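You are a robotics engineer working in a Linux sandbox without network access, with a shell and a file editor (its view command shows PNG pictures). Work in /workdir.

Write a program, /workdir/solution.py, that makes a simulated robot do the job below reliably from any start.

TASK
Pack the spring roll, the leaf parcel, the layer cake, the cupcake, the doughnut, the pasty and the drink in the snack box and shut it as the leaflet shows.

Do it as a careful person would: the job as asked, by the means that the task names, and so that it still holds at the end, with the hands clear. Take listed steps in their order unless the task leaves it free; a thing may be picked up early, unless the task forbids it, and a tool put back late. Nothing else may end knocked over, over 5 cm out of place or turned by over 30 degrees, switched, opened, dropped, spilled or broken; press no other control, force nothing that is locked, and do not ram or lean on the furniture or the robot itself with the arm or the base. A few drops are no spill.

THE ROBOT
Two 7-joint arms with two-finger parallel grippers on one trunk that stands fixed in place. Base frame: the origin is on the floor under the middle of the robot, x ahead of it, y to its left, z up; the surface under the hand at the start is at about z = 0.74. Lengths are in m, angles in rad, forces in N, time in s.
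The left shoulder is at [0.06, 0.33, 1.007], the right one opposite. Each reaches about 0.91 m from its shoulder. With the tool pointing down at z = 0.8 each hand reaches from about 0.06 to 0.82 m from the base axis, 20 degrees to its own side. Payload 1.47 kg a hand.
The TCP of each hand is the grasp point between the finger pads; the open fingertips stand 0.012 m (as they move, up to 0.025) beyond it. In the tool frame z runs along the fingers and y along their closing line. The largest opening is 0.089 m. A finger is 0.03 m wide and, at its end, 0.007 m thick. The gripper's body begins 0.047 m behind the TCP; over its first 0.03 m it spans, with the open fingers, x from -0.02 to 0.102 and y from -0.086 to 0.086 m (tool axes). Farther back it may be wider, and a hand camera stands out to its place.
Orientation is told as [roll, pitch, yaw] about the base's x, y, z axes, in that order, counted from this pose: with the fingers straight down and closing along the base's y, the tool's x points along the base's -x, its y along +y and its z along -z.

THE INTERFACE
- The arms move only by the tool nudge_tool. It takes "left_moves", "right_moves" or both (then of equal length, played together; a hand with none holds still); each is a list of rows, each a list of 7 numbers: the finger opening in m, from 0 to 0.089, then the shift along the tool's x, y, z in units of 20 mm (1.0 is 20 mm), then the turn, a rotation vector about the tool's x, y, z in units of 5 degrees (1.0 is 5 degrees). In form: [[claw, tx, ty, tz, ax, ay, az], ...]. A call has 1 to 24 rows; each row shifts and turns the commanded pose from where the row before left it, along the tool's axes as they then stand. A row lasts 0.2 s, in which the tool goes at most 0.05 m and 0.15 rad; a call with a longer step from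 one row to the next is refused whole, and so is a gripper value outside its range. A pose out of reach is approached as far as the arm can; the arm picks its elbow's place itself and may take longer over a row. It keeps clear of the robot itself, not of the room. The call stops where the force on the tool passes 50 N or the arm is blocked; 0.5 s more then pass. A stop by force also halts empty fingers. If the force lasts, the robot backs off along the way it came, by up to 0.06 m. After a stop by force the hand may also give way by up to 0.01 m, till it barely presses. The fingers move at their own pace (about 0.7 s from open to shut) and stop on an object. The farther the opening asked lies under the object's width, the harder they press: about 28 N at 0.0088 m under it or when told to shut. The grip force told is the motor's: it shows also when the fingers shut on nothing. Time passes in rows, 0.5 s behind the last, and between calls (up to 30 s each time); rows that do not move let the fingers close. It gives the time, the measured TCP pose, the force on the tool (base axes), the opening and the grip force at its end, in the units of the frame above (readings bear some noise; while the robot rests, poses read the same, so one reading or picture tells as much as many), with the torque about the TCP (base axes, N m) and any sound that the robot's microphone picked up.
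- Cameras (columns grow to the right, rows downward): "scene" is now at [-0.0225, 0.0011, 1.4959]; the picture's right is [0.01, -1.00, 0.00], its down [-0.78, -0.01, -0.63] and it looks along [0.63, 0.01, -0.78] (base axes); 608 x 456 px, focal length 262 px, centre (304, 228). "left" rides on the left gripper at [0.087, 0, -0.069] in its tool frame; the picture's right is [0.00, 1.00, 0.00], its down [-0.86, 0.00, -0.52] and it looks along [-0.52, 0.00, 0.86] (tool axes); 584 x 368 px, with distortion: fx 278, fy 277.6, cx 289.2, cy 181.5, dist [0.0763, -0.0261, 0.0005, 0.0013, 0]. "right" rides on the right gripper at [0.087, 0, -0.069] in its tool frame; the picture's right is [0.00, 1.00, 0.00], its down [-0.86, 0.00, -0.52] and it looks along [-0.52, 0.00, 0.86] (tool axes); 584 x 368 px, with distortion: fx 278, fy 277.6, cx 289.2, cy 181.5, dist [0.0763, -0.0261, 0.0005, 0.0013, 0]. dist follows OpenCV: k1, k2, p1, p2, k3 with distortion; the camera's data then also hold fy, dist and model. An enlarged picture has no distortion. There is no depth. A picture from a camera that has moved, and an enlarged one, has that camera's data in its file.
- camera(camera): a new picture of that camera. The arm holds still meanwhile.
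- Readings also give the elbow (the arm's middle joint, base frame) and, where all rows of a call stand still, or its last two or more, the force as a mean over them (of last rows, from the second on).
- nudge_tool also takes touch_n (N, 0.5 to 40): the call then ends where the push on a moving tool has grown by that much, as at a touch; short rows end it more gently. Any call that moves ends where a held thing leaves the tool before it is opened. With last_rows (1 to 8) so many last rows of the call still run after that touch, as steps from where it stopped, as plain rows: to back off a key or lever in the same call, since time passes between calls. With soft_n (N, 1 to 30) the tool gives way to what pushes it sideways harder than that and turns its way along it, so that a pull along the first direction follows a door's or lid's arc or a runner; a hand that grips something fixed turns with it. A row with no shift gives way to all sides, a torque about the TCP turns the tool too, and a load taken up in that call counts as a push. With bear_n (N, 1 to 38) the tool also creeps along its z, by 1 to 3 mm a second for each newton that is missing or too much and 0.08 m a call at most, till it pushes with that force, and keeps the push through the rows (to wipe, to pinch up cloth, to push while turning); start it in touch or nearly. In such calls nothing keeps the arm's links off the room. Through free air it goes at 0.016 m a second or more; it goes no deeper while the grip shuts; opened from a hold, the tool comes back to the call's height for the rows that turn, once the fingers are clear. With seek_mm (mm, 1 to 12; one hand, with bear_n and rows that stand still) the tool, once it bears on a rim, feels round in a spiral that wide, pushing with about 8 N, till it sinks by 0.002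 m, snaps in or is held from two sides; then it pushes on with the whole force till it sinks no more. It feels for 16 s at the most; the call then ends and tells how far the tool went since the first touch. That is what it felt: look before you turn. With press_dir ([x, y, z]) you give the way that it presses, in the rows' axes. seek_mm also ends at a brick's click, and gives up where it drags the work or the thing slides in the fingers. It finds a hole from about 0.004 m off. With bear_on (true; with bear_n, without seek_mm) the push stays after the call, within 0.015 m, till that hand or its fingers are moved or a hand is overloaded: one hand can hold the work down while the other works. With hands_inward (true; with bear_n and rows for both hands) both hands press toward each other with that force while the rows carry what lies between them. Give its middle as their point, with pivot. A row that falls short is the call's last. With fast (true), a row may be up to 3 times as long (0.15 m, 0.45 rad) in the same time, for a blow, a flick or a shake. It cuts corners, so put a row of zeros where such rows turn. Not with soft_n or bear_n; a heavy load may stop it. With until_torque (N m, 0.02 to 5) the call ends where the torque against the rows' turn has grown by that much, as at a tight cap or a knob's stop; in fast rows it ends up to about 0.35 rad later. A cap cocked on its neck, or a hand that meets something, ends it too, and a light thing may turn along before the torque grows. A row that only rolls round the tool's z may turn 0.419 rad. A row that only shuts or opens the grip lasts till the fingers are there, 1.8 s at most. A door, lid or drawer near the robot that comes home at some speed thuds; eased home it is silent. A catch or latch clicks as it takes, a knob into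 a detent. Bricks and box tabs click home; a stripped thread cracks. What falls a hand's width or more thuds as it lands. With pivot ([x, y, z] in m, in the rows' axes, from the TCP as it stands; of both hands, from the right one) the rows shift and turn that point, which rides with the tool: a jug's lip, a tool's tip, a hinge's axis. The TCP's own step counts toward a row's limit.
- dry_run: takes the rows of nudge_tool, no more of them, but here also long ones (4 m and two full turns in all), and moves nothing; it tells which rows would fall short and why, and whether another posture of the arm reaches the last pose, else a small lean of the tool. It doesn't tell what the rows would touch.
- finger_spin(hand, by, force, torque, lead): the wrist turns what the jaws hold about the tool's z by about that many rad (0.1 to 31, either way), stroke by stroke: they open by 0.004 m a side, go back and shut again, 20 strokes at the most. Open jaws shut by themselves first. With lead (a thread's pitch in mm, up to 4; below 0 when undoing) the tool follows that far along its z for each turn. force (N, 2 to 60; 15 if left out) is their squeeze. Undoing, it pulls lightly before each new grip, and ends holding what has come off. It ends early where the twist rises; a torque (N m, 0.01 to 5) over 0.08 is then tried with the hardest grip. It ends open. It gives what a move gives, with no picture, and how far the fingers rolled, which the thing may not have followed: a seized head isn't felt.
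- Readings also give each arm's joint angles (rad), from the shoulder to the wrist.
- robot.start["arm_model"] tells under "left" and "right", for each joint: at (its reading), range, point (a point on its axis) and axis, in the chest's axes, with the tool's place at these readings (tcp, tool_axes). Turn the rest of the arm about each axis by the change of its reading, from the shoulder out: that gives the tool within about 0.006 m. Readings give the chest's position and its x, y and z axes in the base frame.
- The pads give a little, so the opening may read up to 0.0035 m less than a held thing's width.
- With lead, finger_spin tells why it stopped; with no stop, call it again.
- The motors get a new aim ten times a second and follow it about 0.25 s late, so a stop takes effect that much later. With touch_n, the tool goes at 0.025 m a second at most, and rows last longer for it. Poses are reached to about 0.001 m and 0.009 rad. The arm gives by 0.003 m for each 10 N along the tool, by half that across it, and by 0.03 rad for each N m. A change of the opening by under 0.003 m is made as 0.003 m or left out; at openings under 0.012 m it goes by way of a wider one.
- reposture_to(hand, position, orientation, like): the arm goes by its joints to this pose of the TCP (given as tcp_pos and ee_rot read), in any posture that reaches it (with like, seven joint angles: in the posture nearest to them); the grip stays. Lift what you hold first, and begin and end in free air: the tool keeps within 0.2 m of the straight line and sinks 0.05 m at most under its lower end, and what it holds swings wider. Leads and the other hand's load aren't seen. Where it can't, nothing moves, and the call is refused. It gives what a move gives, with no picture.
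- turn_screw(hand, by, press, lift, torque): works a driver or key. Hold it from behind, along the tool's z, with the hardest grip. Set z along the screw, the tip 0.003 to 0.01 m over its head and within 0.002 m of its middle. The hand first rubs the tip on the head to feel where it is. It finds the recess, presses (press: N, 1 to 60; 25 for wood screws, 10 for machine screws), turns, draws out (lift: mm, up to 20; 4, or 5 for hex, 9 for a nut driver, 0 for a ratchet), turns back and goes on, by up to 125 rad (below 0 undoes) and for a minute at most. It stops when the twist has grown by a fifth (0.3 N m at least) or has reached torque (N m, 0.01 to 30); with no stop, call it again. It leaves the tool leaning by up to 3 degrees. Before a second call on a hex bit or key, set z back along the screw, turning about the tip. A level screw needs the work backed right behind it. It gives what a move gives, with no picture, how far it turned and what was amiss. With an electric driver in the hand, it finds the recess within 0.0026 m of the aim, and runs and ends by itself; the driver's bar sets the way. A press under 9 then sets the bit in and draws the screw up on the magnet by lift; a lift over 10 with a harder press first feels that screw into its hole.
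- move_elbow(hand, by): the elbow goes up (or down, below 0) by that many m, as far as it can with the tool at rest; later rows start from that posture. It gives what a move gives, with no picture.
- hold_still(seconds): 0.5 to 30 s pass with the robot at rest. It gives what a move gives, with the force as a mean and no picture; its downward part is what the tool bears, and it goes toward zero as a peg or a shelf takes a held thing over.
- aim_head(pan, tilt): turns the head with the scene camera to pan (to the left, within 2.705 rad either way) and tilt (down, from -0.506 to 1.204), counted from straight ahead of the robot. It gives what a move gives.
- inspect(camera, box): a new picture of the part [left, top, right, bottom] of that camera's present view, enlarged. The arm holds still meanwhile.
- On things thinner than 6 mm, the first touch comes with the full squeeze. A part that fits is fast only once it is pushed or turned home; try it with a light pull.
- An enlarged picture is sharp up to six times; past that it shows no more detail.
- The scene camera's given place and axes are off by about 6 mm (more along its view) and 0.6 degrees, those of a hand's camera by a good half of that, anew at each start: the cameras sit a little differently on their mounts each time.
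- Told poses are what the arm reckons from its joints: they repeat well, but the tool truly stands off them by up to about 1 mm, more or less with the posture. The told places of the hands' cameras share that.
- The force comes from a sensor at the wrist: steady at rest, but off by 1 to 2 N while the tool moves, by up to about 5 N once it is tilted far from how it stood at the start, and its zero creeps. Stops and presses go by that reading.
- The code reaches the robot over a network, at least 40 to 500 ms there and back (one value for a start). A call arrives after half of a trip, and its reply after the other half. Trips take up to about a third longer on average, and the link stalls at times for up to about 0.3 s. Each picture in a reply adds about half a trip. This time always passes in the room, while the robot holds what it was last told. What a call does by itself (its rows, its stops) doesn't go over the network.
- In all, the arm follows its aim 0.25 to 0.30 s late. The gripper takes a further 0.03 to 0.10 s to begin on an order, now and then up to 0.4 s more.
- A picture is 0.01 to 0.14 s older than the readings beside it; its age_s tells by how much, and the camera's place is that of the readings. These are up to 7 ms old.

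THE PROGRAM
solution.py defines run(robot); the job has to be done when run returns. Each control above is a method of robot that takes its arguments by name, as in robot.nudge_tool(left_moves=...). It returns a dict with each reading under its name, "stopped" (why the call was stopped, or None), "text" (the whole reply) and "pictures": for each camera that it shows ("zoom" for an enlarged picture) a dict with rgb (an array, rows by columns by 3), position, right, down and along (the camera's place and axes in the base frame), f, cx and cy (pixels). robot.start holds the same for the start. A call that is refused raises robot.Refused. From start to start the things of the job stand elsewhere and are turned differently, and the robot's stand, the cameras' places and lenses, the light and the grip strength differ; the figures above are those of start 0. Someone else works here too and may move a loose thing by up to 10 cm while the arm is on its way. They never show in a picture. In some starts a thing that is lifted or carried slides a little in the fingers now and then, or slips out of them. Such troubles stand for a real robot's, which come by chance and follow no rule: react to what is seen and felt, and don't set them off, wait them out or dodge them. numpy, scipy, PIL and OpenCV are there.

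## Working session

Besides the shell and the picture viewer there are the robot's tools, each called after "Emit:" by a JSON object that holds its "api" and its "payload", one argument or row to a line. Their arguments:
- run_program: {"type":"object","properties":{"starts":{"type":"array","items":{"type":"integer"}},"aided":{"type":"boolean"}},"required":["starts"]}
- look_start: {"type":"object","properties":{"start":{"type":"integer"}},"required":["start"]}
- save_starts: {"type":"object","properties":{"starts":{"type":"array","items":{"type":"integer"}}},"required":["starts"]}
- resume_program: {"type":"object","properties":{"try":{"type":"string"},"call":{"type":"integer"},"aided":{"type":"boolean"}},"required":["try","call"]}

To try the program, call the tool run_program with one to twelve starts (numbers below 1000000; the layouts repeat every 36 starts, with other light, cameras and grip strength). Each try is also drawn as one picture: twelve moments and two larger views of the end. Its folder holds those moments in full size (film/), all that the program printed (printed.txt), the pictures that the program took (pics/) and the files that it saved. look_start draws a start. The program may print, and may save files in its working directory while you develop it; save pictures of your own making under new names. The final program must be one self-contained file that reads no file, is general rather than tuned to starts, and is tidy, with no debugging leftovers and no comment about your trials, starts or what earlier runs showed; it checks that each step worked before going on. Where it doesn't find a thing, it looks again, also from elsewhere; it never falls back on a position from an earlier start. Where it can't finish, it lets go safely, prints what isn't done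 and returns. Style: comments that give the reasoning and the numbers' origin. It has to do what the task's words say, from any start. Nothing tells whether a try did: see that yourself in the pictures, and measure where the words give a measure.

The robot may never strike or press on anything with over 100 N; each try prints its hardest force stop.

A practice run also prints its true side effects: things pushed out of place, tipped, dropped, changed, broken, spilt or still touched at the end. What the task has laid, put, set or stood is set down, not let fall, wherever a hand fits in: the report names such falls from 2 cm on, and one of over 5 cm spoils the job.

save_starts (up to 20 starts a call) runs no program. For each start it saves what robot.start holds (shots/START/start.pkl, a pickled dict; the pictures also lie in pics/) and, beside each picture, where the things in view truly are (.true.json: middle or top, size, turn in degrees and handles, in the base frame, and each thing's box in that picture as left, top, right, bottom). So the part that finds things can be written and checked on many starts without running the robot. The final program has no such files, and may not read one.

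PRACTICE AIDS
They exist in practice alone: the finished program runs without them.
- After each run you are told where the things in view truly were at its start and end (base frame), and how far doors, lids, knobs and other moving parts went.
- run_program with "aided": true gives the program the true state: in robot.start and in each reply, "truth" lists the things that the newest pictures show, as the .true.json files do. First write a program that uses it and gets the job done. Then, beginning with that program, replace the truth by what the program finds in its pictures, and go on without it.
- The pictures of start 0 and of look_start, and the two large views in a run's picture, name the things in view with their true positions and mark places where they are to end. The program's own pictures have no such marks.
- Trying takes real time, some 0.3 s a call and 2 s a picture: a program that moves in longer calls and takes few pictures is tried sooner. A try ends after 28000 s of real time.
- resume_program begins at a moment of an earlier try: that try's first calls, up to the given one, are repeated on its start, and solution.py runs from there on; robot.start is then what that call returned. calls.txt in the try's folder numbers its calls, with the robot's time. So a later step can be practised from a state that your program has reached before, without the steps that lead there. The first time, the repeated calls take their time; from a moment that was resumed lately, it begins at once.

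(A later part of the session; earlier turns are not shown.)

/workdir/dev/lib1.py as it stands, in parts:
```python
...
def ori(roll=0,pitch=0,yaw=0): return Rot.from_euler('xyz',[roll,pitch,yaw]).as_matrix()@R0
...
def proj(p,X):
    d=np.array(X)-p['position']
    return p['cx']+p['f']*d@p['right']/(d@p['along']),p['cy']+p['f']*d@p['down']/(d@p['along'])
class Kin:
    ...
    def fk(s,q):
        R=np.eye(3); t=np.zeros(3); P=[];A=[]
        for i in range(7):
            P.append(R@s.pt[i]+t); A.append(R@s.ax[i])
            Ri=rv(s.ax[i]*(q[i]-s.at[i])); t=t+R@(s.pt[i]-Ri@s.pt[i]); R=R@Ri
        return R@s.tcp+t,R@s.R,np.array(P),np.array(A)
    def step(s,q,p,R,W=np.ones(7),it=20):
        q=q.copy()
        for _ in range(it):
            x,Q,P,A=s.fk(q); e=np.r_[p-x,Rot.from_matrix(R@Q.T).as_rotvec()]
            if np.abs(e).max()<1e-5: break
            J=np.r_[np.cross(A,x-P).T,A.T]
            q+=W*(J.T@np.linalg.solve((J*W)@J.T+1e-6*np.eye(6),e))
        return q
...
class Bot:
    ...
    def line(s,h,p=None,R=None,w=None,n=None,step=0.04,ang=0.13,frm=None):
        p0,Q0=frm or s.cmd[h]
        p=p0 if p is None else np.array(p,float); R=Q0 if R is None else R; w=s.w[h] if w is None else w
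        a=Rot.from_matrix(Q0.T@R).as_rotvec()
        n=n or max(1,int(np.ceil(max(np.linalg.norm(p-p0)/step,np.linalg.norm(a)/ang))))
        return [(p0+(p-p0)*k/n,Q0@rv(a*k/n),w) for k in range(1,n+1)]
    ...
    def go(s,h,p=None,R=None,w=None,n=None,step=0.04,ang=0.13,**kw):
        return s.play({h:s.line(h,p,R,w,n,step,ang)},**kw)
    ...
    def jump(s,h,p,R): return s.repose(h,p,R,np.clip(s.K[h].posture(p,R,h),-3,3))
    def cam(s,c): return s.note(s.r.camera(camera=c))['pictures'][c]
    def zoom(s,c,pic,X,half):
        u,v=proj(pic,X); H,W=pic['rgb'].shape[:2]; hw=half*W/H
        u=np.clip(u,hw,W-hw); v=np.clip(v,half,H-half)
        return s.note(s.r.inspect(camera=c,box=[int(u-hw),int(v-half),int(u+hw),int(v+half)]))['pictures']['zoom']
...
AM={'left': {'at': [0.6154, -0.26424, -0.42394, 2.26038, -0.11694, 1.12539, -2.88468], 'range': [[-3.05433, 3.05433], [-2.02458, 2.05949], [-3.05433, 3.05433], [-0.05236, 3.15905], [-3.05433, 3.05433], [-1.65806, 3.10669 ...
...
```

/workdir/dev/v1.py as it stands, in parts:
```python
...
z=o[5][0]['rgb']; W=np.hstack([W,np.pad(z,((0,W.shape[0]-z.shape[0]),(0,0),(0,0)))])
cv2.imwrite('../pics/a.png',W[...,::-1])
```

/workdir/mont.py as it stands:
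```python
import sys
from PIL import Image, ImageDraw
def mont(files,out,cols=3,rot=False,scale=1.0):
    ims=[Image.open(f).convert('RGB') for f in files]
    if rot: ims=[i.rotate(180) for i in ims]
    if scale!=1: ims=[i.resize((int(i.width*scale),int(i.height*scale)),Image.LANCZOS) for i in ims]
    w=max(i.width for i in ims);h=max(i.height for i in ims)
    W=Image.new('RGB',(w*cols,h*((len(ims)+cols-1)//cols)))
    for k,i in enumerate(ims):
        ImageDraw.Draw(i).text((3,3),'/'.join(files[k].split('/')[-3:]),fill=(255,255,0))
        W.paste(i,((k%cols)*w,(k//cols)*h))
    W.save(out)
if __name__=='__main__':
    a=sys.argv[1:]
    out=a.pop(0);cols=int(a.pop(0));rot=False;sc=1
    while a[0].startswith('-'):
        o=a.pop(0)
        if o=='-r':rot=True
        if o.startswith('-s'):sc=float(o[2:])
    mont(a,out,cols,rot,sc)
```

Emit:
{"api": "run_program", "payload": {
  "starts": [13],
  "aided": true
}}

```text
start 13: the program crashed; ended at 2 s after 2 calls; force stops 0; side effects: none; picture: runs/009_start13/film.png
truly, at the start (base frame, m): spring roll middle [0.371, -0.185, 0.753], turned 52.0 degrees; snack box inside top [0.559, -0.04, 0.742], turned -90.0 degrees; leaf parcel middle [0.332, -0.297, 0.752], turned -12.0 degrees; layer cake middle [0.569, -0.237, 0.752], turned -27.0 degrees; cupcake middle [0.602, 0.13, 0.759], turned -55.0 degrees; doughnut middle [0.708, 0.122, 0.751], turned -118.0 degrees; pasty middle [0.51, 0.17, 0.75], turned -20.0 degrees; drink middle [0.748, 0.289, 0.76], turned 67.0 degrees; snack box middle [0.555, -0.04, 0.741], turned -90.0 degrees; snack box tuck flap middle [0.629, -0.04, 0.988], turned to 0.0 degrees (shut 90.0, open 0.0); snack box right lid wing middle [0.629, -0.164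, 0.886], turned to 0.0 degrees (shut 90.0, open 0.0); snack box right wall top middle [0.555, -0.144, 0.811], turned to 90.0 degrees (shut 90.0, open 0.0); snack box left lid wing middle [0.628, 0.085, 0.886], turned to 0.0 degrees (shut 90.0, open 0.0); snack box lid middle [0.629, -0.04, 0.883], turned to 0.0 degrees (shut 90.0, open 0.0); snack box right front ear middle [0.515, -0.143, 0.774], turned to 89.6 degrees (shut 90.0, open 0.0); snack box left wall top middle [0.555, 0.064, 0.811], turned to 90.0 degrees (shut 90.0, open 0.0)
truly, at the end (base frame, m): spring roll middle [0.371, -0.185, 0.753], turned 52.0 degrees; snack box inside top [0.559, -0.04, 0.742], turned -90.0 degrees; leaf parcel middle [0.332, -0.297, 0.752], turned -12.0 degrees; layer cake middle [0.569, -0.237, 0.752], turned -27.0 degrees; cupcake middle [0.602, 0.13, 0.759], turned -55.0 degrees; doughnut middle [0.708, 0.122, 0.751], turned -118.0 degrees; pasty middle [0.51, 0.17, 0.75], turned -20.0 degrees; drink middle [0.748, 0.289, 0.76], turned 67.0 degrees; snack box middle [0.555, -0.04, 0.741], turned -90.0 degrees; snack box left lid wing middle [0.628, 0.085, 0.886], turned to 0.0 degrees (shut 90.0, open 0.0); snack box right lid wing middle [0.629, -0.164, 0.886], turned to 0.0 degrees (shut 90.0, open 0.0); snack box left wall top middle [0.555, 0.064, 0.811], turned to 90.0 degrees (shut 90.0, open 0.0); snack box tuck flap middle [0.629, -0.04, 0.988], turned to 0.0 degrees (shut 90.0, open 0.0); snack box right wall top middle [0.555, -0.144, 0.811], turned to 90.0 degrees (shut 90.0, open 0.0); snack box left outer wall middle [0.555, 0.066, 0.776], turned to 89.6 degrees (shut 90.0, open 0.0); snack box right outer wall middle [0.555, -0.146, 0.776], turned to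 89.6 degrees (shut 90.0, open 0.0)
truly, parts that move: snack box tuck flap turns from 90 (shut) to 0 (open) degrees: 0 at the start, 0 to 0 on the way, 0 at the end; snack box right lid wing turns from 90 (shut) to 0 (open) degrees: 0 at the start, 0 to 0 on the way, 0 at the end; snack box right wall top turns from 90 (shut) to 0 (open) degrees: 90 at the start, 90 to 90 on the way, 90 at the end; snack box left lid wing turns from 90 (shut) to 0 (open) degrees: 0 at the start, 0 to 0 on the way, 0 at the end; snack box lid turns from 90 (shut) to 0 (open) degrees: 0 at the start, 0 to 0 on the way, 0 at the end; snack box right front ear turns from 90 (shut) to 0 (open) degrees: 89.6 at the start, 89.6 to 89.6 on the way, 89.6 at the end; snack box left wall top turns from 90 (shut) to 0 (open) degrees: 90 at the start, 90 to 90 on the way, 90 at the end; snack box left outer wall turns from 90 (shut) to 0 (open) degrees: 89.6 at the start, 89.6 to 89.6 on the way, 89.6 at the end
Traceback (most recent call last):
  File "solution.py", line 110, in run
    b.jump(h,p+[0,0,0.05],R); b.go(h,p)
    ~~~~~~^^^^^^^^^^^^^^^^^^
  File "solution.py", line 83, in jump
    def jump(s,h,p,R): return s.repose(h,p,R,np.clip(s.K[h].posture(p,R,h),-3,3))
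                              ~~~~~~~~^^^^^^^^^^^^^^^^^^^^^^^^^^^^^^^^^^^^^^^^^^^
  File "solution.py", line 79, in repose
    r=s.note(s.r.reposture_to(hand=h,position=[float(x) for x in p],orientation=[float(x) for x in rpy(R)],**kw))
             ~~~~~~~~~~~~~~~~^^^^^^^^^^^^^^^^^^^^^^^^^^^^^^^^^^^^^^^^^^^^^^^^^^^^^^^^^^^^^^^^^^^^^^^^^^^^^^^^^^^
Refused: it found no way there; nothing moved
```

```bash
cd /workdir/dev; cat > e4.py <<'E'
def run(robot):
    b=Bot(robot); out=[]
    b.go('right',[0.42,-0.28,1.05],ori())
    for h,name in [('left','cupcake'),('left','doughnut'),('left','pasty'),('left','drink'),('right','spring roll'),('right','leaf parcel'),('right','layer cake')]:
        c=np.array(b.truth[name]['centre']); s=1 if h=='left' else -1
        if name=='spring roll': b.jump('left',[0.45,0.25,1.05],ori(yaw=0.3))
        for R,d in [(ori(yaw=0.5*s),0.22),(ori(pitch=-0.55,yaw=0.2*s),0.24)]:
            al=R@np.array([-0.52,0,0.86]); p=c-al*d-R@np.array([0.087,0,-0.069])
            try: b.jump(h,p+[0,0,0.02],R)
            except robot.Refused as e: print(name,e); continue
            pic=b.cam(h); z=b.zoom(h,pic,c,50); out.append((name,pic,z,dict(b.truth[name])))
    pickle.dump(out,open('items.pkl','wb'))
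E
cat lib1.py e4.py > ../solution.py
```

```text
(no output)
```

Emit:
{"api": "run_program", "payload": {
  "starts": [3],
  "aided": true
}}

```text
start 3: the program ran to its end; ended at 36 s after 40 calls; force stops 0; side effects: none; picture: runs/010_start3/film.png
truly, at the start (base frame, m): spring roll middle [0.439, -0.244, 0.753], turned 163.0 degrees; snack box inside top [0.559, 0.01, 0.742], turned -90.0 degrees; leaf parcel middle [0.667, -0.141, 0.752], turned 176.0 degrees; layer cake middle [0.727, 0.093, 0.752], turned -35.0 degrees; cupcake middle [0.365, 0.112, 0.759], turned -37.0 degrees; doughnut middle [0.529, 0.208, 0.751], turned -18.0 degrees; pasty middle [0.44, 0.302, 0.75], turned 110.0 degrees; drink middle [0.615, 0.259, 0.76], turned 166.0 degrees; snack box middle [0.555, 0.01, 0.741], turned -90.0 degrees; snack box left lid wing middle [0.628, 0.135, 0.886], turned to 0.0 degrees (shut 90.0, open 0.0); snack box left wall top middle [0.555, 0.114, 0.811], turned to 90.0 degrees (shut 90.0, open 0.0); snack box left front ear middle [0.515, 0.114, 0.774], turned to 89.6 degrees (shut 90.0, open 0.0); snack box right lid wing middle [0.629, -0.114, 0.886], turned to 0.0 degrees (shut 90.0, open 0.0); snack box tuck flap middle [0.629, 0.01, 0.988], turned to 0.0 degrees (shut 90.0, open 0.0); snack box left outer wall middle [0.555, 0.116, 0.776], turned to 89.6 degrees (shut 90.0, open 0.0); snack box left inner wall middle [0.555, 0.111, 0.776], turned to 90.0 degrees (shut 90.0, open 0.0)
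truly, at the end (base frame, m): spring roll middle [0.439, -0.244, 0.753], turned 163.0 degrees; snack box inside top [0.617, 0.018, 0.742], turned -76.0 degrees; leaf parcel middle [0.667, -0.141, 0.752], turned 176.0 degrees; layer cake middle [0.727, 0.093, 0.752], turned -35.0 degrees; cupcake middle [0.365, 0.112, 0.759], turned -37.0 degrees; doughnut middle [0.529, 0.208, 0.751], turned -18.0 degrees; pasty middle [0.44, 0.302, 0.75], turned 110.0 degrees; drink middle [0.615, 0.259, 0.76], turned 166.0 degrees; snack box middle [0.613, 0.017, 0.741], turned -76.0 degrees; snack box left lid wing middle [0.656, 0.156, 0.886], turned to -0.0 degrees (shut 90.0, open 0.0); snack box left wall top middle [0.589, 0.118, 0.811], turned to 90.0 degrees (shut 90.0, open 0.0); snack box left inner wall middle [0.589, 0.116, 0.776], turned to 90.0 degrees (shut 90.0, open 0.0); snack box left outer wall middle [0.588, 0.12, 0.776], turned to 89.6 degrees (shut 90.0, open 0.0); snack box lid middle [0.686, 0.035, 0.883], turned to -0.8 degrees (shut 90.0, open 0.0); snack box back wall middle [0.685, 0.035, 0.776], turned to 89.9 degrees (shut 90.0, open 0.0); snack box tuck flap middle [0.687, 0.035, 0.988], turned to -0.0 degrees (shut 90.0, open 0.0)
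truly, parts that move: snack box left lid wing turns from 90 (shut) to 0 (open) degrees: 0 at the start, 0 to 0 on the way, -0 at the end; snack box left wall top turns from 90 (shut) to 0 (open) degrees: 90 at the start, 90 to 90 on the way, 90 at the end; snack box left front ear turns from 90 (shut) to 0 (open) degrees: 89.6 at the start, 89.6 to 89.6 on the way, 89.6 at the end; snack box right lid wing turns from 90 (shut) to 0 (open) degrees: 0 at the start, 0 to 0 on the way, -0 at the end; snack box tuck flap turns from 90 (shut) to 0 (open) degrees: 0 at the start, 0 to 0 on the way, -0 at the end; snack box left outer wall turns from 90 (shut) to 0 (open) degrees: 89.6 at the start, 89.6 to 89.6 on the way, 89.6 at the end; snack box left inner wall turns from 90 (shut) to 0 (open) degrees: 90 at the start, 90 to 90 on the way, 90 at the end; snack box lid turns from 90 (shut) to 0 (open) degrees: 0 at the start, -0.9 to 0 on the way, -0.8 at the end
   !! the right forearm leant on something, up to 14 N
   !! the right forearm leant on something, up to 16 N
   !! the right forearm leant on something, up to 22 N
   !! the right forearm leant on something, up to 7 N
   !! the right forearm leant on something, up to 13 N
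   !! the right forearm leant on something, up to 10 N
pasty it found no way there; nothing moved
   !! the right forearm leant on something, up to 8 N
   !! the right forearm leant on something, up to 15 N
   !! the right forearm leant on something, up to 8 N
   !! the right forearm leant on something, up to 8 N
layer cake it found no way there; nothing moved
```

```bash
cd /workdir; z=($(ls runs/010_start3/pics/*zoom.png)); python3 mont.py pics/a.png 4 -r -s0.75 ${z[@]}; cd dev; python3 - <<'E'
from lib1 import *
d=pickle.load(open('../shots/3/start.pkl','rb')); print(d['right_joint angles'],d['right_elbow'])
K=Kin(AM['right'],np.array([0,0,1.007])); q=np.array(d['right_joint angles']); x,Q=K.fk(q)[:2]
for t in np.linspace(0,1,10): q=K.step(q,x+(np.array([0.42,-0.28,1.05])-x)*t,Q)
np.set_printoptions(precision=3,suppress=True); print(q,K.fk(q)[2:])
print(K.fk([0.639,-0.916,-0.597,2.421,-0.492,1.534,-2.848])[2:])
print(K.fk([0.574, -0.539, -0.445, 2.248, -0.227, 1.393, -2.915])[2:])
E
```

```text
[1.497, -0.401, -0.894, 2.032, -0.316, 1.377, -2.436] [0.0949, -0.4173, 1.2901]
[ 1.285 -0.688 -0.842  2.161 -0.496  1.491 -2.528] (array([[ 0.06 , -0.33 ,  1.007],
       [ 0.06 , -0.33 ,  1.007],
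       [ 0.008, -0.509,  1.233],
       [ 0.053, -0.494,  1.256],
       [ 0.357, -0.324,  1.297],
       [ 0.357, -0.324,  1.297],
       [ 0.42 , -0.28 ,  1.2  ]]), array([[ 0.   ,  0.   ,  1.   ],
       [-0.96 ,  0.282,  0.   ],
       [-0.179, -0.61 ,  0.772],
       [-0.477,  0.74 ,  0.474],
       [ 0.815,  0.575, -0.078],
       [-0.576,  0.817, -0.001],
       [ 0.002,  0.001, -1.   ]]))
(array([[ 0.06 , -0.33 ,  1.007],
       [ 0.06 , -0.33 ,  1.007],
       [-0.127, -0.469,  1.185],
       [-0.088, -0.477,  1.22 ],
       [ 0.254, -0.422,  1.281],
       [ 0.254, -0.422,  1.281],
       [ 0.329, -0.405,  1.185]]), array([[ 0.   ,  0.   ,  1.   ],
       [-0.596,  0.803,  0.   ],
       [-0.637, -0.473,  0.609],
       [-0.218,  0.868,  0.446],
       [ 0.966,  0.256, -0.025],
       [-0.256,  0.966, -0.03 ],
       [ 0.019, -0.026, -0.999]]))
(array([[ 0.06 , -0.33 ,  1.007],
       [ 0.06 , -0.33 ,  1.007],
       [-0.066, -0.412,  1.259],
       [-0.02 , -0.409,  1.283],
       [ 0.326, -0.347,  1.297],
       [ 0.326, -0.347,  1.297],
       [ 0.4  , -0.33 ,  1.2  ]]), array([[ 0.   ,  0.   ,  1.   ],
       [-0.543,  0.84 ,  0.   ],
       [-0.431, -0.279,  0.858],
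       [-0.18 ,  0.959,  0.221],
       [ 0.959,  0.221, -0.177],
       [-0.224,  0.975, -0.001],
       [ 0.   , -0.001, -1.   ]]))
```

View /workdir/pics/a.png

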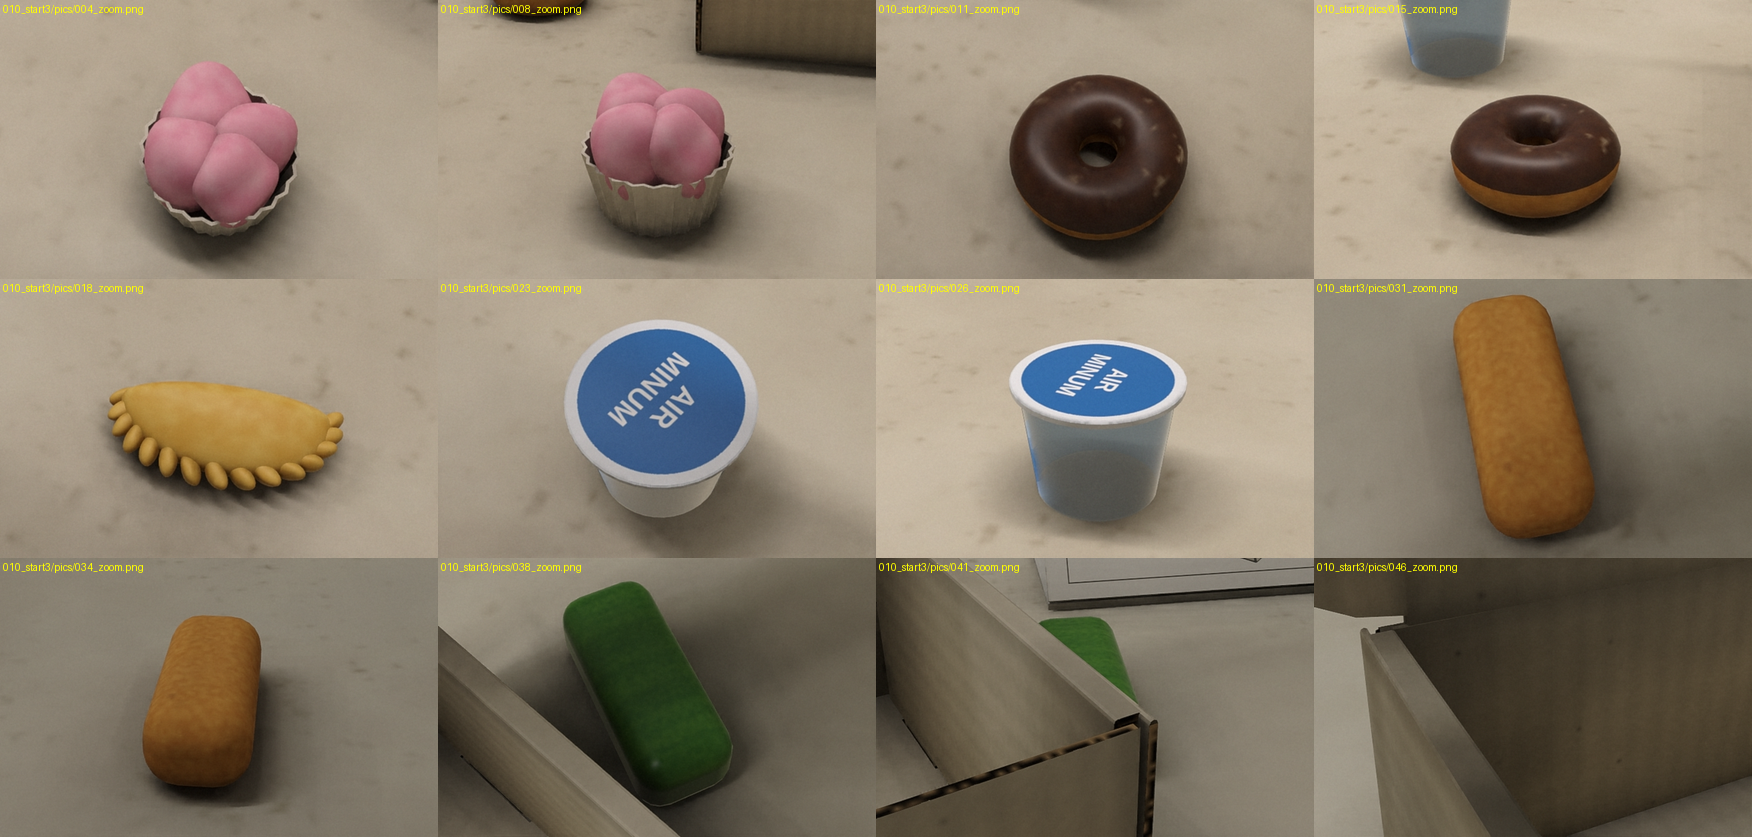

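```bash
cd /workdir/dev; cat > v2.py <<'E'
from lib1 import *
ims=[]
for f,B in [('../runs/003_start0/pics/005_scene',(0.555,0.01)),('../shots/15/pics/000_scene',(0.605,0.06)),('../shots/28/pics/000_scene',(0.605,-0.14)),('../shots/2/pics/000_scene',(0.555,-0.09))]:
    p={k:np.array(v) for k,v in json.load(open(f+'.json')).items()}; im=cv2.imread(f+'.png')
    y,x=np.meshgrid(np.arange(1.0,-0.8,-0.0025),np.arange(0.6,-0.5,-0.0025))
    u,v=proj(p,np.dstack([x+B[0],y+B[1],x*0+0.74]))
    o=cv2.remap(im,u.astype('f'),v.astype('f'),1)
    for g in np.arange(-0.8,1.01,0.1):
        c=int((1-g)/0.0025); cv2.line(o,(c,0),(c,8),(0,0,255)); cv2.putText(o,'%.1f'%g,(c-10,20),0,0.3,(0,0,255))
    for g in np.arange(-0.5,0.61,0.1):
        c=int((0.6-g)/0.0025); cv2.line(o,(0,c),(8,c),(0,0,255)); cv2.putText(o,'%.1f'%g,(10,c),0,0.3,(0,0,255))
    for g in (-0.6,0.4): c=int((1-g)/0.0025); o[::3,c]=(0,0,255)
    ims.append(o)
cv2.imwrite('../pics/a.png',np.vstack([np.hstack(ims[:2]),np.hstack(ims[2:])]))
E
python3 v2.py; cd ..; python3 - <<'E'
import json,glob
seen={}
for s in range(36):
    th=[]
    for c in ['scene','left','right']: th+=json.load(open(f'shots/{s}/pics/000_{c}.true.json'))['things']
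    B=[t for t in th if t['name']=='snack box'][0]['centre']
    for t in th:
        if 'snack box' in t['name'] and 'leaflet' not in t['name'] or t['name'] in['spring roll','leaf parcel','layer cake','cupcake','doughnut','pasty','drink']: continue
        seen.setdefault(t['name'],set()).add((round(t['centre'][0]-B[0],3),round(t['centre'][1]-B[1],3),t['centre'][2],tuple(t['size']),t['yaw']))
for k,v in seen.items(): print(k,v)
E
```

```text
long white divider {(-0.03, 0.495, 0.768, (0.149, 0.01, 0.04), -90.0), (0.01, 0.495, 0.768, (0.149, 0.01, 0.04), -90.0)}
short teal divider {(-0.07, 0.495, 0.768, (0.108, 0.01, 0.04), -90.0)}
divider rack {(-0.03, 0.495, 0.75, (0.17, 0.115, 0.02), -90.0)}
```

View /workdir/pics/a.png

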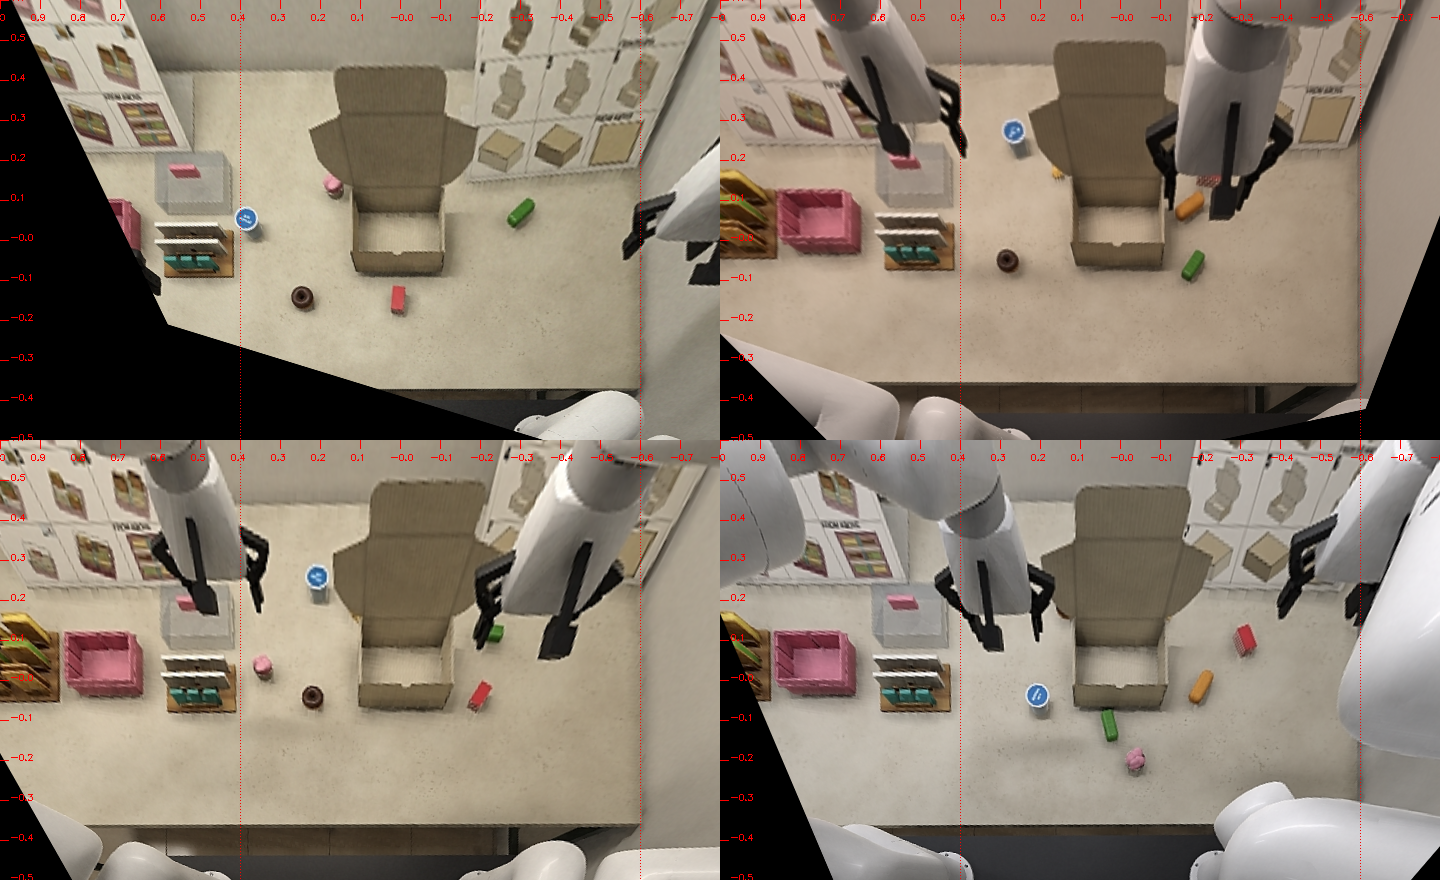

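```bash
cd /workdir/dev; which gcc cc g++ clang; cat > lay.py <<'E'
import numpy as np, sys, pickle, time
from scipy.optimize import minimize
from scipy.spatial.transform import Rotation as Rot
def tipd(w): return np.interp(w,[0,0.03,0.045,0.06,0.075,0.089],[0.024,0.0248,0.0233,0.0208,0.017,0.012])
def seg(a,b,d=0.006):
    a=np.array(a,float);b=np.array(b,float); return np.linspace(a,b,max(2,int(np.linalg.norm(b-a)/d)+1))
def hand(w):
    h=w/2;t=tipd(w); a=np.interp(w,[0,0.03,0.045,0.06,0.075,0.089],[0.85,0.585,0.45,0.305,0.155,0])
    ey=0.035+0.053*np.cos(a)-0.021*np.sin(a); ez=-0.091+0.053*np.sin(a)+0.021*np.cos(a)
    F=[];P=[]
    for s in(1,-1):
        for x in(1,-1):
            F+=[seg([x*.016,s*(h+.007),t],[x*.016,s*(h+.007),t-.03]),seg([x*.011,s*(h+.0135),t-.01],[x*.011,s*(h+.02),t-.03])]
            P+=[seg([x*.015,s*(h+.018),t-.042],[x*.012,s*(h+.031),t-.056],.004),seg([x*.012,s*(h+.031),t-.056],[x*.008,s*ey,ez],.004)]
            P+=[seg([x*.031,s*.042,-.046],[x*.031,s*.042,-.15],.05),seg([x*.02,s*.053,-.046],[x*.02,s*.053,-.15],.05)]
        F+=[seg([-.016,s*(h+.007),t],[.016,s*(h+.007),t]),seg([-.005,s*(h+.0135),t-.01],[.005,s*(h+.0135),t-.01])]
        P+=[[[-.061,s*.02,-.084],[-.061,s*.02,-.122],[.097,s*.013,-.067],[.11,s*.013,-.089],[.075,s*.013,-.08]]]
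    th=np.linspace(0,6.28,12); P+=[np.c_[.045*np.cos(th),.045*np.sin(th),th*0-.2]]
    F=np.vstack(F); return F,np.vstack(P+[F])
# name: half length, half width, plan radius, height, top radius, tip height, grip width
IT=[('roll',.039,.016,.010,.026,.010,.009,.032),('leaf',.035,.015,.007,.025,.007,.010,.030),('cake',.028,.015,.001,.024,.001,.010,.030),
    ('cupcake',.024,.024,.024,.038,.012,.012,.048),('doughnut',.027,.027,.027,.021,.0105,.006,.054),('pasty',.036,.016,.010,.021,.010,.005,.032),('drink',.0275,.0275,.0275,.040,.002,.030,.055)]
H=[hand(i[7]+.006) for i in IT]
def outline(i,r=None):
    a,b,c=i[1:4]
    if r: a=b=c=r
    th=np.linspace(0,2*np.pi,28,endpoint=False)+.1; p=np.c_[np.sign(np.cos(th))*(a-c)+c*np.cos(th),np.sign(np.sin(th))*(b-c)+c*np.sin(th)]
    return np.vstack([p]+[seg([-a+c,s*b],[a-c,s*b],.012) for s in(1,-1) if a>b])
OL=[outline(i) for i in IT]; OLD=outline(IT[6],.023)
def sd2(i,x,P):
    c,s=np.cos(x[:,2:3]),np.sin(x[:,2:3]); du=P[...,0]-x[:,0:1]; dv=P[...,1]-x[:,1:2]
    a=np.abs(c*du+s*dv)-(i[1]-i[3]); b=np.abs(-s*du+c*dv)-(i[2]-i[3])
    return np.hypot(np.maximum(a,0),np.maximum(b,0))+np.minimum(np.maximum(a,b),0)-i[3]
def comb(d,z,r=0):
    d=d+r;z=z+r
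    return np.hypot(np.maximum(d,0),np.maximum(z,0))+np.minimum(np.maximum(d,z),0)-r
def clear(X,pushed,slack):
    out=[];names=[]
    for k,i in enumerate(IT):
        x=X[:,k]; c,s=np.cos(x[:,2:3]),np.sin(x[:,2:3])
        tr=lambda o:np.dstack([x[:,0:1]+c*o[:,0]-s*o[:,1],x[:,1:2]+s*o[:,0]+c*o[:,1]])
        O=tr(OL[k])
        out+=[(O[...,0]+.0565).min(1)+slack+.004,(.0645-O[...,0]).min(1)+min(slack,.004)+.004,(.086-np.abs(O[...,1])).min(1)+slack+.004]; names+=[i[0]+' front',i[0]+' back',i[0]+' side']
        for j in range(k):
            out.append(sd2(IT[j],X[:,j],tr(OLD) if k==6 and j!=3 else O).min(1)); names.append(i[0]+'-'+IT[j][0])
        if k in pushed: continue
        R=(Rot.from_rotvec(np.c_[x[:,4],x[:,5],x[:,0]*0])*Rot.from_euler('z',x[:,2])).as_matrix()@np.diag([-1.,1,-1])
        F,P=H[k]; T=np.c_[x[:,0]-c[:,0]*x[:,3]*.05,x[:,1]-s[:,0]*x[:,3]*.05,x[:,0]*0]
        w=i[7]+.006; t=tipd(w); T=T-R[:,:,2]*t+[0,0,i[6]]
        P=np.einsum('bij,nj->bni',R,P)+T[:,None]; F=np.einsum('bij,nj->bni',R,F)+T[:,None]
        u,v,z=P[...,0],P[...,1],P[...,2]
        out+=[comb(u+.073,z-.069).min(1),comb(.1-np.abs(v),z-.069).min(1),(.073-u).min(1),F[...,2].min(1)+.001]; names+=[i[0]+n for n in(' hand-front',' hand-side',' hand-lid',' floor')]
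        for j in range(k):
            out.append(comb(sd2(IT[j],X[:,j],F),F[...,2]-IT[j][4],IT[j][5]).min(1)); names.append(i[0]+' finger-'+IT[j][0])
    return np.array(out).T,names
def solve(x0,pushed,slack,tilt,shift):
    bd=[]
    for k,i in enumerate(IT):
        sh=shift*(i[1]-.014)/.05 if i[1]>i[2] else 0
        bd+=[(-1.2,1.2),(-1.6,1.6),(None,None),(-sh,sh),(-tilt,tilt),(-tilt,tilt)]
    sc=np.tile([.05,.05,1,1,1,1],7); x=x0
    for beta in(150,600,2000):
        def f(x):
            X=np.vstack([x,x+np.eye(42)*1e-5])*sc; c=clear(X.reshape(-1,7,6),pushed,slack)[0]; m=c.min(1)
            y=(np.log(np.exp(-beta*(c-m[:,None])).sum(1))/beta-m)*100
            return y[0],(y[1:]-y[0])/1e-5
        x=minimize(f,x,jac=True,bounds=bd,method='L-BFGS-B',options=dict(maxiter=35 if beta<1000 else 60)).x
        m=clear((x*sc).reshape(1,7,6),pushed,slack)[0].min()
        if beta==600 and m<-.003: break
    return m,(x*sc).reshape(7,6)
if __name__=='__main__':
    pushed=eval(sys.argv[1]); slack=float(sys.argv[2]); tilt=float(sys.argv[3]); shift=float(sys.argv[4]); T=float(sys.argv[5]); res=[]; t0=time.time()
    rng=np.random.default_rng()
    while time.time()-t0<T:
        x=np.c_[rng.uniform(-.8,.8,7),rng.uniform(-1.2,1.2,7),rng.uniform(-1.6,1.6,7),np.zeros((7,3))]
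        if res and rng.random()<.5:
            y=res[rng.integers(min(5,len(res)))][1]/[.05,.05,1,1,1,1]; a,b=rng.choice(7,2,replace=False); y[[a,b],:2]=y[[b,a],:2]; y[[a,b],2]=x[[a,b],2]; x=y
        elif pushed: x[0,:3]=[1,.8,1.57]; x[1,:3]=[1,-.8,1.57]; x[2:,0]-=.3
        res.append(solve(x.ravel(),pushed,slack,tilt,shift)); res.sort(key=lambda r:-r[0])
    pickle.dump(res,open(sys.argv[6],'wb')); np.set_printoptions(precision=3,suppress=True)
    print(sys.argv,len(res),[round(r[0]*1000,1) for r in res[:6]]); print(res[0][1])
E
export OMP_NUM_THREADS=1 OPENBLAS_NUM_THREADS=1; python3 lay.py "()" 0.004 0.2 0.8 520 l0.pkl & python3 lay.py "(0,1)" 0.004 0.09 0.7 520 l1.pkl; wait
```

```text
['lay.py', '(0,1)', '0.004', '0.09', '0.7', '520', 'l1.pkl'] 389 [np.float64(3.1), np.float64(3.0), np.float64(3.0), np.float64(3.0), np.float64(3.0), np.float64(3.0)]
[[ 0.053 -0.048  1.571  0.     0.     0.   ]
 [ 0.053  0.049  1.588  0.     0.     0.   ]
 [-0.031 -0.018  0.728 -0.196  0.058  0.087]
 [ 0.012  0.018  0.559  0.    -0.055 -0.09 ]
 [-0.011 -0.061 -1.05   0.    -0.086  0.047]
 [-0.023  0.054 -1.91   0.308  0.025  0.089]
 [ 0.012  0.018  0.679  0.     0.09  -0.08 ]]
['lay.py', '()', '0.004', '0.2', '0.8', '520', 'l0.pkl'] 345 [np.float64(2.7), np.float64(2.7), np.float64(2.7), np.float64(2.4), np.float64(2.2), np.float64(2.1)]
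[[ 0.03   0.062  0.009  0.4    0.2   -0.087]
 [ 0.033  0.012  0.607  0.336  0.067 -0.166]
 [ 0.037 -0.048 -0.775  0.211 -0.102 -0.2  ]
 [-0.029 -0.015 -0.078  0.    -0.036  0.046]
 [-0.029 -0.015 -0.024  0.     0.001  0.046]
 [-0.026  0.038 -0.528  0.352  0.098  0.158]
 [-0.006 -0.064  1.575  0.     0.006 -0.069]]which: no gcc in (/usr/local/sbin:/usr/local/bin:/usr/sbin:/usr/bin:/sbin:/bin)
which: no cc in (/usr/local/sbin:/usr/local/bin:/usr/sbin:/usr/bin:/sbin:/bin)
which: no g++ in (/usr/local/sbin:/usr/local/bin:/usr/sbin:/usr/bin:/sbin:/bin)
which: no clang in (/usr/local/sbin:/usr/local/bin:/usr/sbin:/usr/bin:/sbin:/bin)
```

```bash
cd /workdir/dev; python3 - <<'E'
from lib1 import *
def bp(f,uv,z):
    p={k:np.array(v) for k,v in json.load(open(f+'.json')).items()}
    d=p['along']+p['right']*(uv[0]-p['cx'])/p['f']+p['down']*(uv[1]-p['cy'])/p['f']
    return np.round(p['position']+d*(z-p['position'][2])/d[2]-[0.555,0.01,0.74],3)
f='../runs/003_start0/pics/006_zoom'
print('leaflet',bp(f,(25,141),1.005),bp(f,(388,68),1.005),bp(f,(429,326),0.742),bp(f,(85,428),0.742))
def bx(f,uv,x=0.629):
    p={k:np.array(v) for k,v in json.load(open(f+'.json')).items()}
    d=p['along']+p['right']*(uv[0]-p['cx'])/p['f']+p['down']*(uv[1]-p['cy'])/p['f']
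    return p['position']+d*(x-p['position'][0])/d[0]
f='../runs/004_start0/pics/021_zoom'
o=bx(f,(304,373))
for uv in [(304,373),(290,373),(265,369),(240,356),(215,333),(186,300),(172,226),(281,194),(281,187),(289,187),(281,120),(287,101),(300,89),(318,85),(600,85),(600,189),(600,375)]:
    print(uv,np.round((bx(f,uv)-o)*1000,1)[1:])
E
python3 -c "
from PIL import Image
Image.open('/workdir/runs/004_start0/pics/021_zoom.png').crop((150,60,420,420)).resize((810,1080),Image.LANCZOS).save('/workdir/pics/a.png')"
```

```text
leaflet [ 0.289 -0.153  0.265] [ 0.326 -0.572  0.265] [ 0.176 -0.587  0.002] [ 0.139 -0.165  0.002]
(304, 373) [0. 0.]
(290, 373) [ 8.5 -0. ]
(265, 369) [23.2  3.5]
(240, 356) [36.9 14.8]
(215, 333) [49.3 34.3]
(186, 300) [62.5 61.3]
(172, 226) [ 62.  117.7]
(281, 194) [  0.  140.4]
(281, 187) [ -0.5 145.3]
(289, 187) [ -4.7 145.3]
(281, 120) [ -4.8 189.8]
(287, 101) [ -9.1 201.7]
(300, 89) [-16.3 209.2]
(318, 85) [-25.6 211.6]
(600, 85) [-167.4  211.7]
(600, 189) [-171.1  144. ]
(600, 375) [-178.9   -1.7]
```

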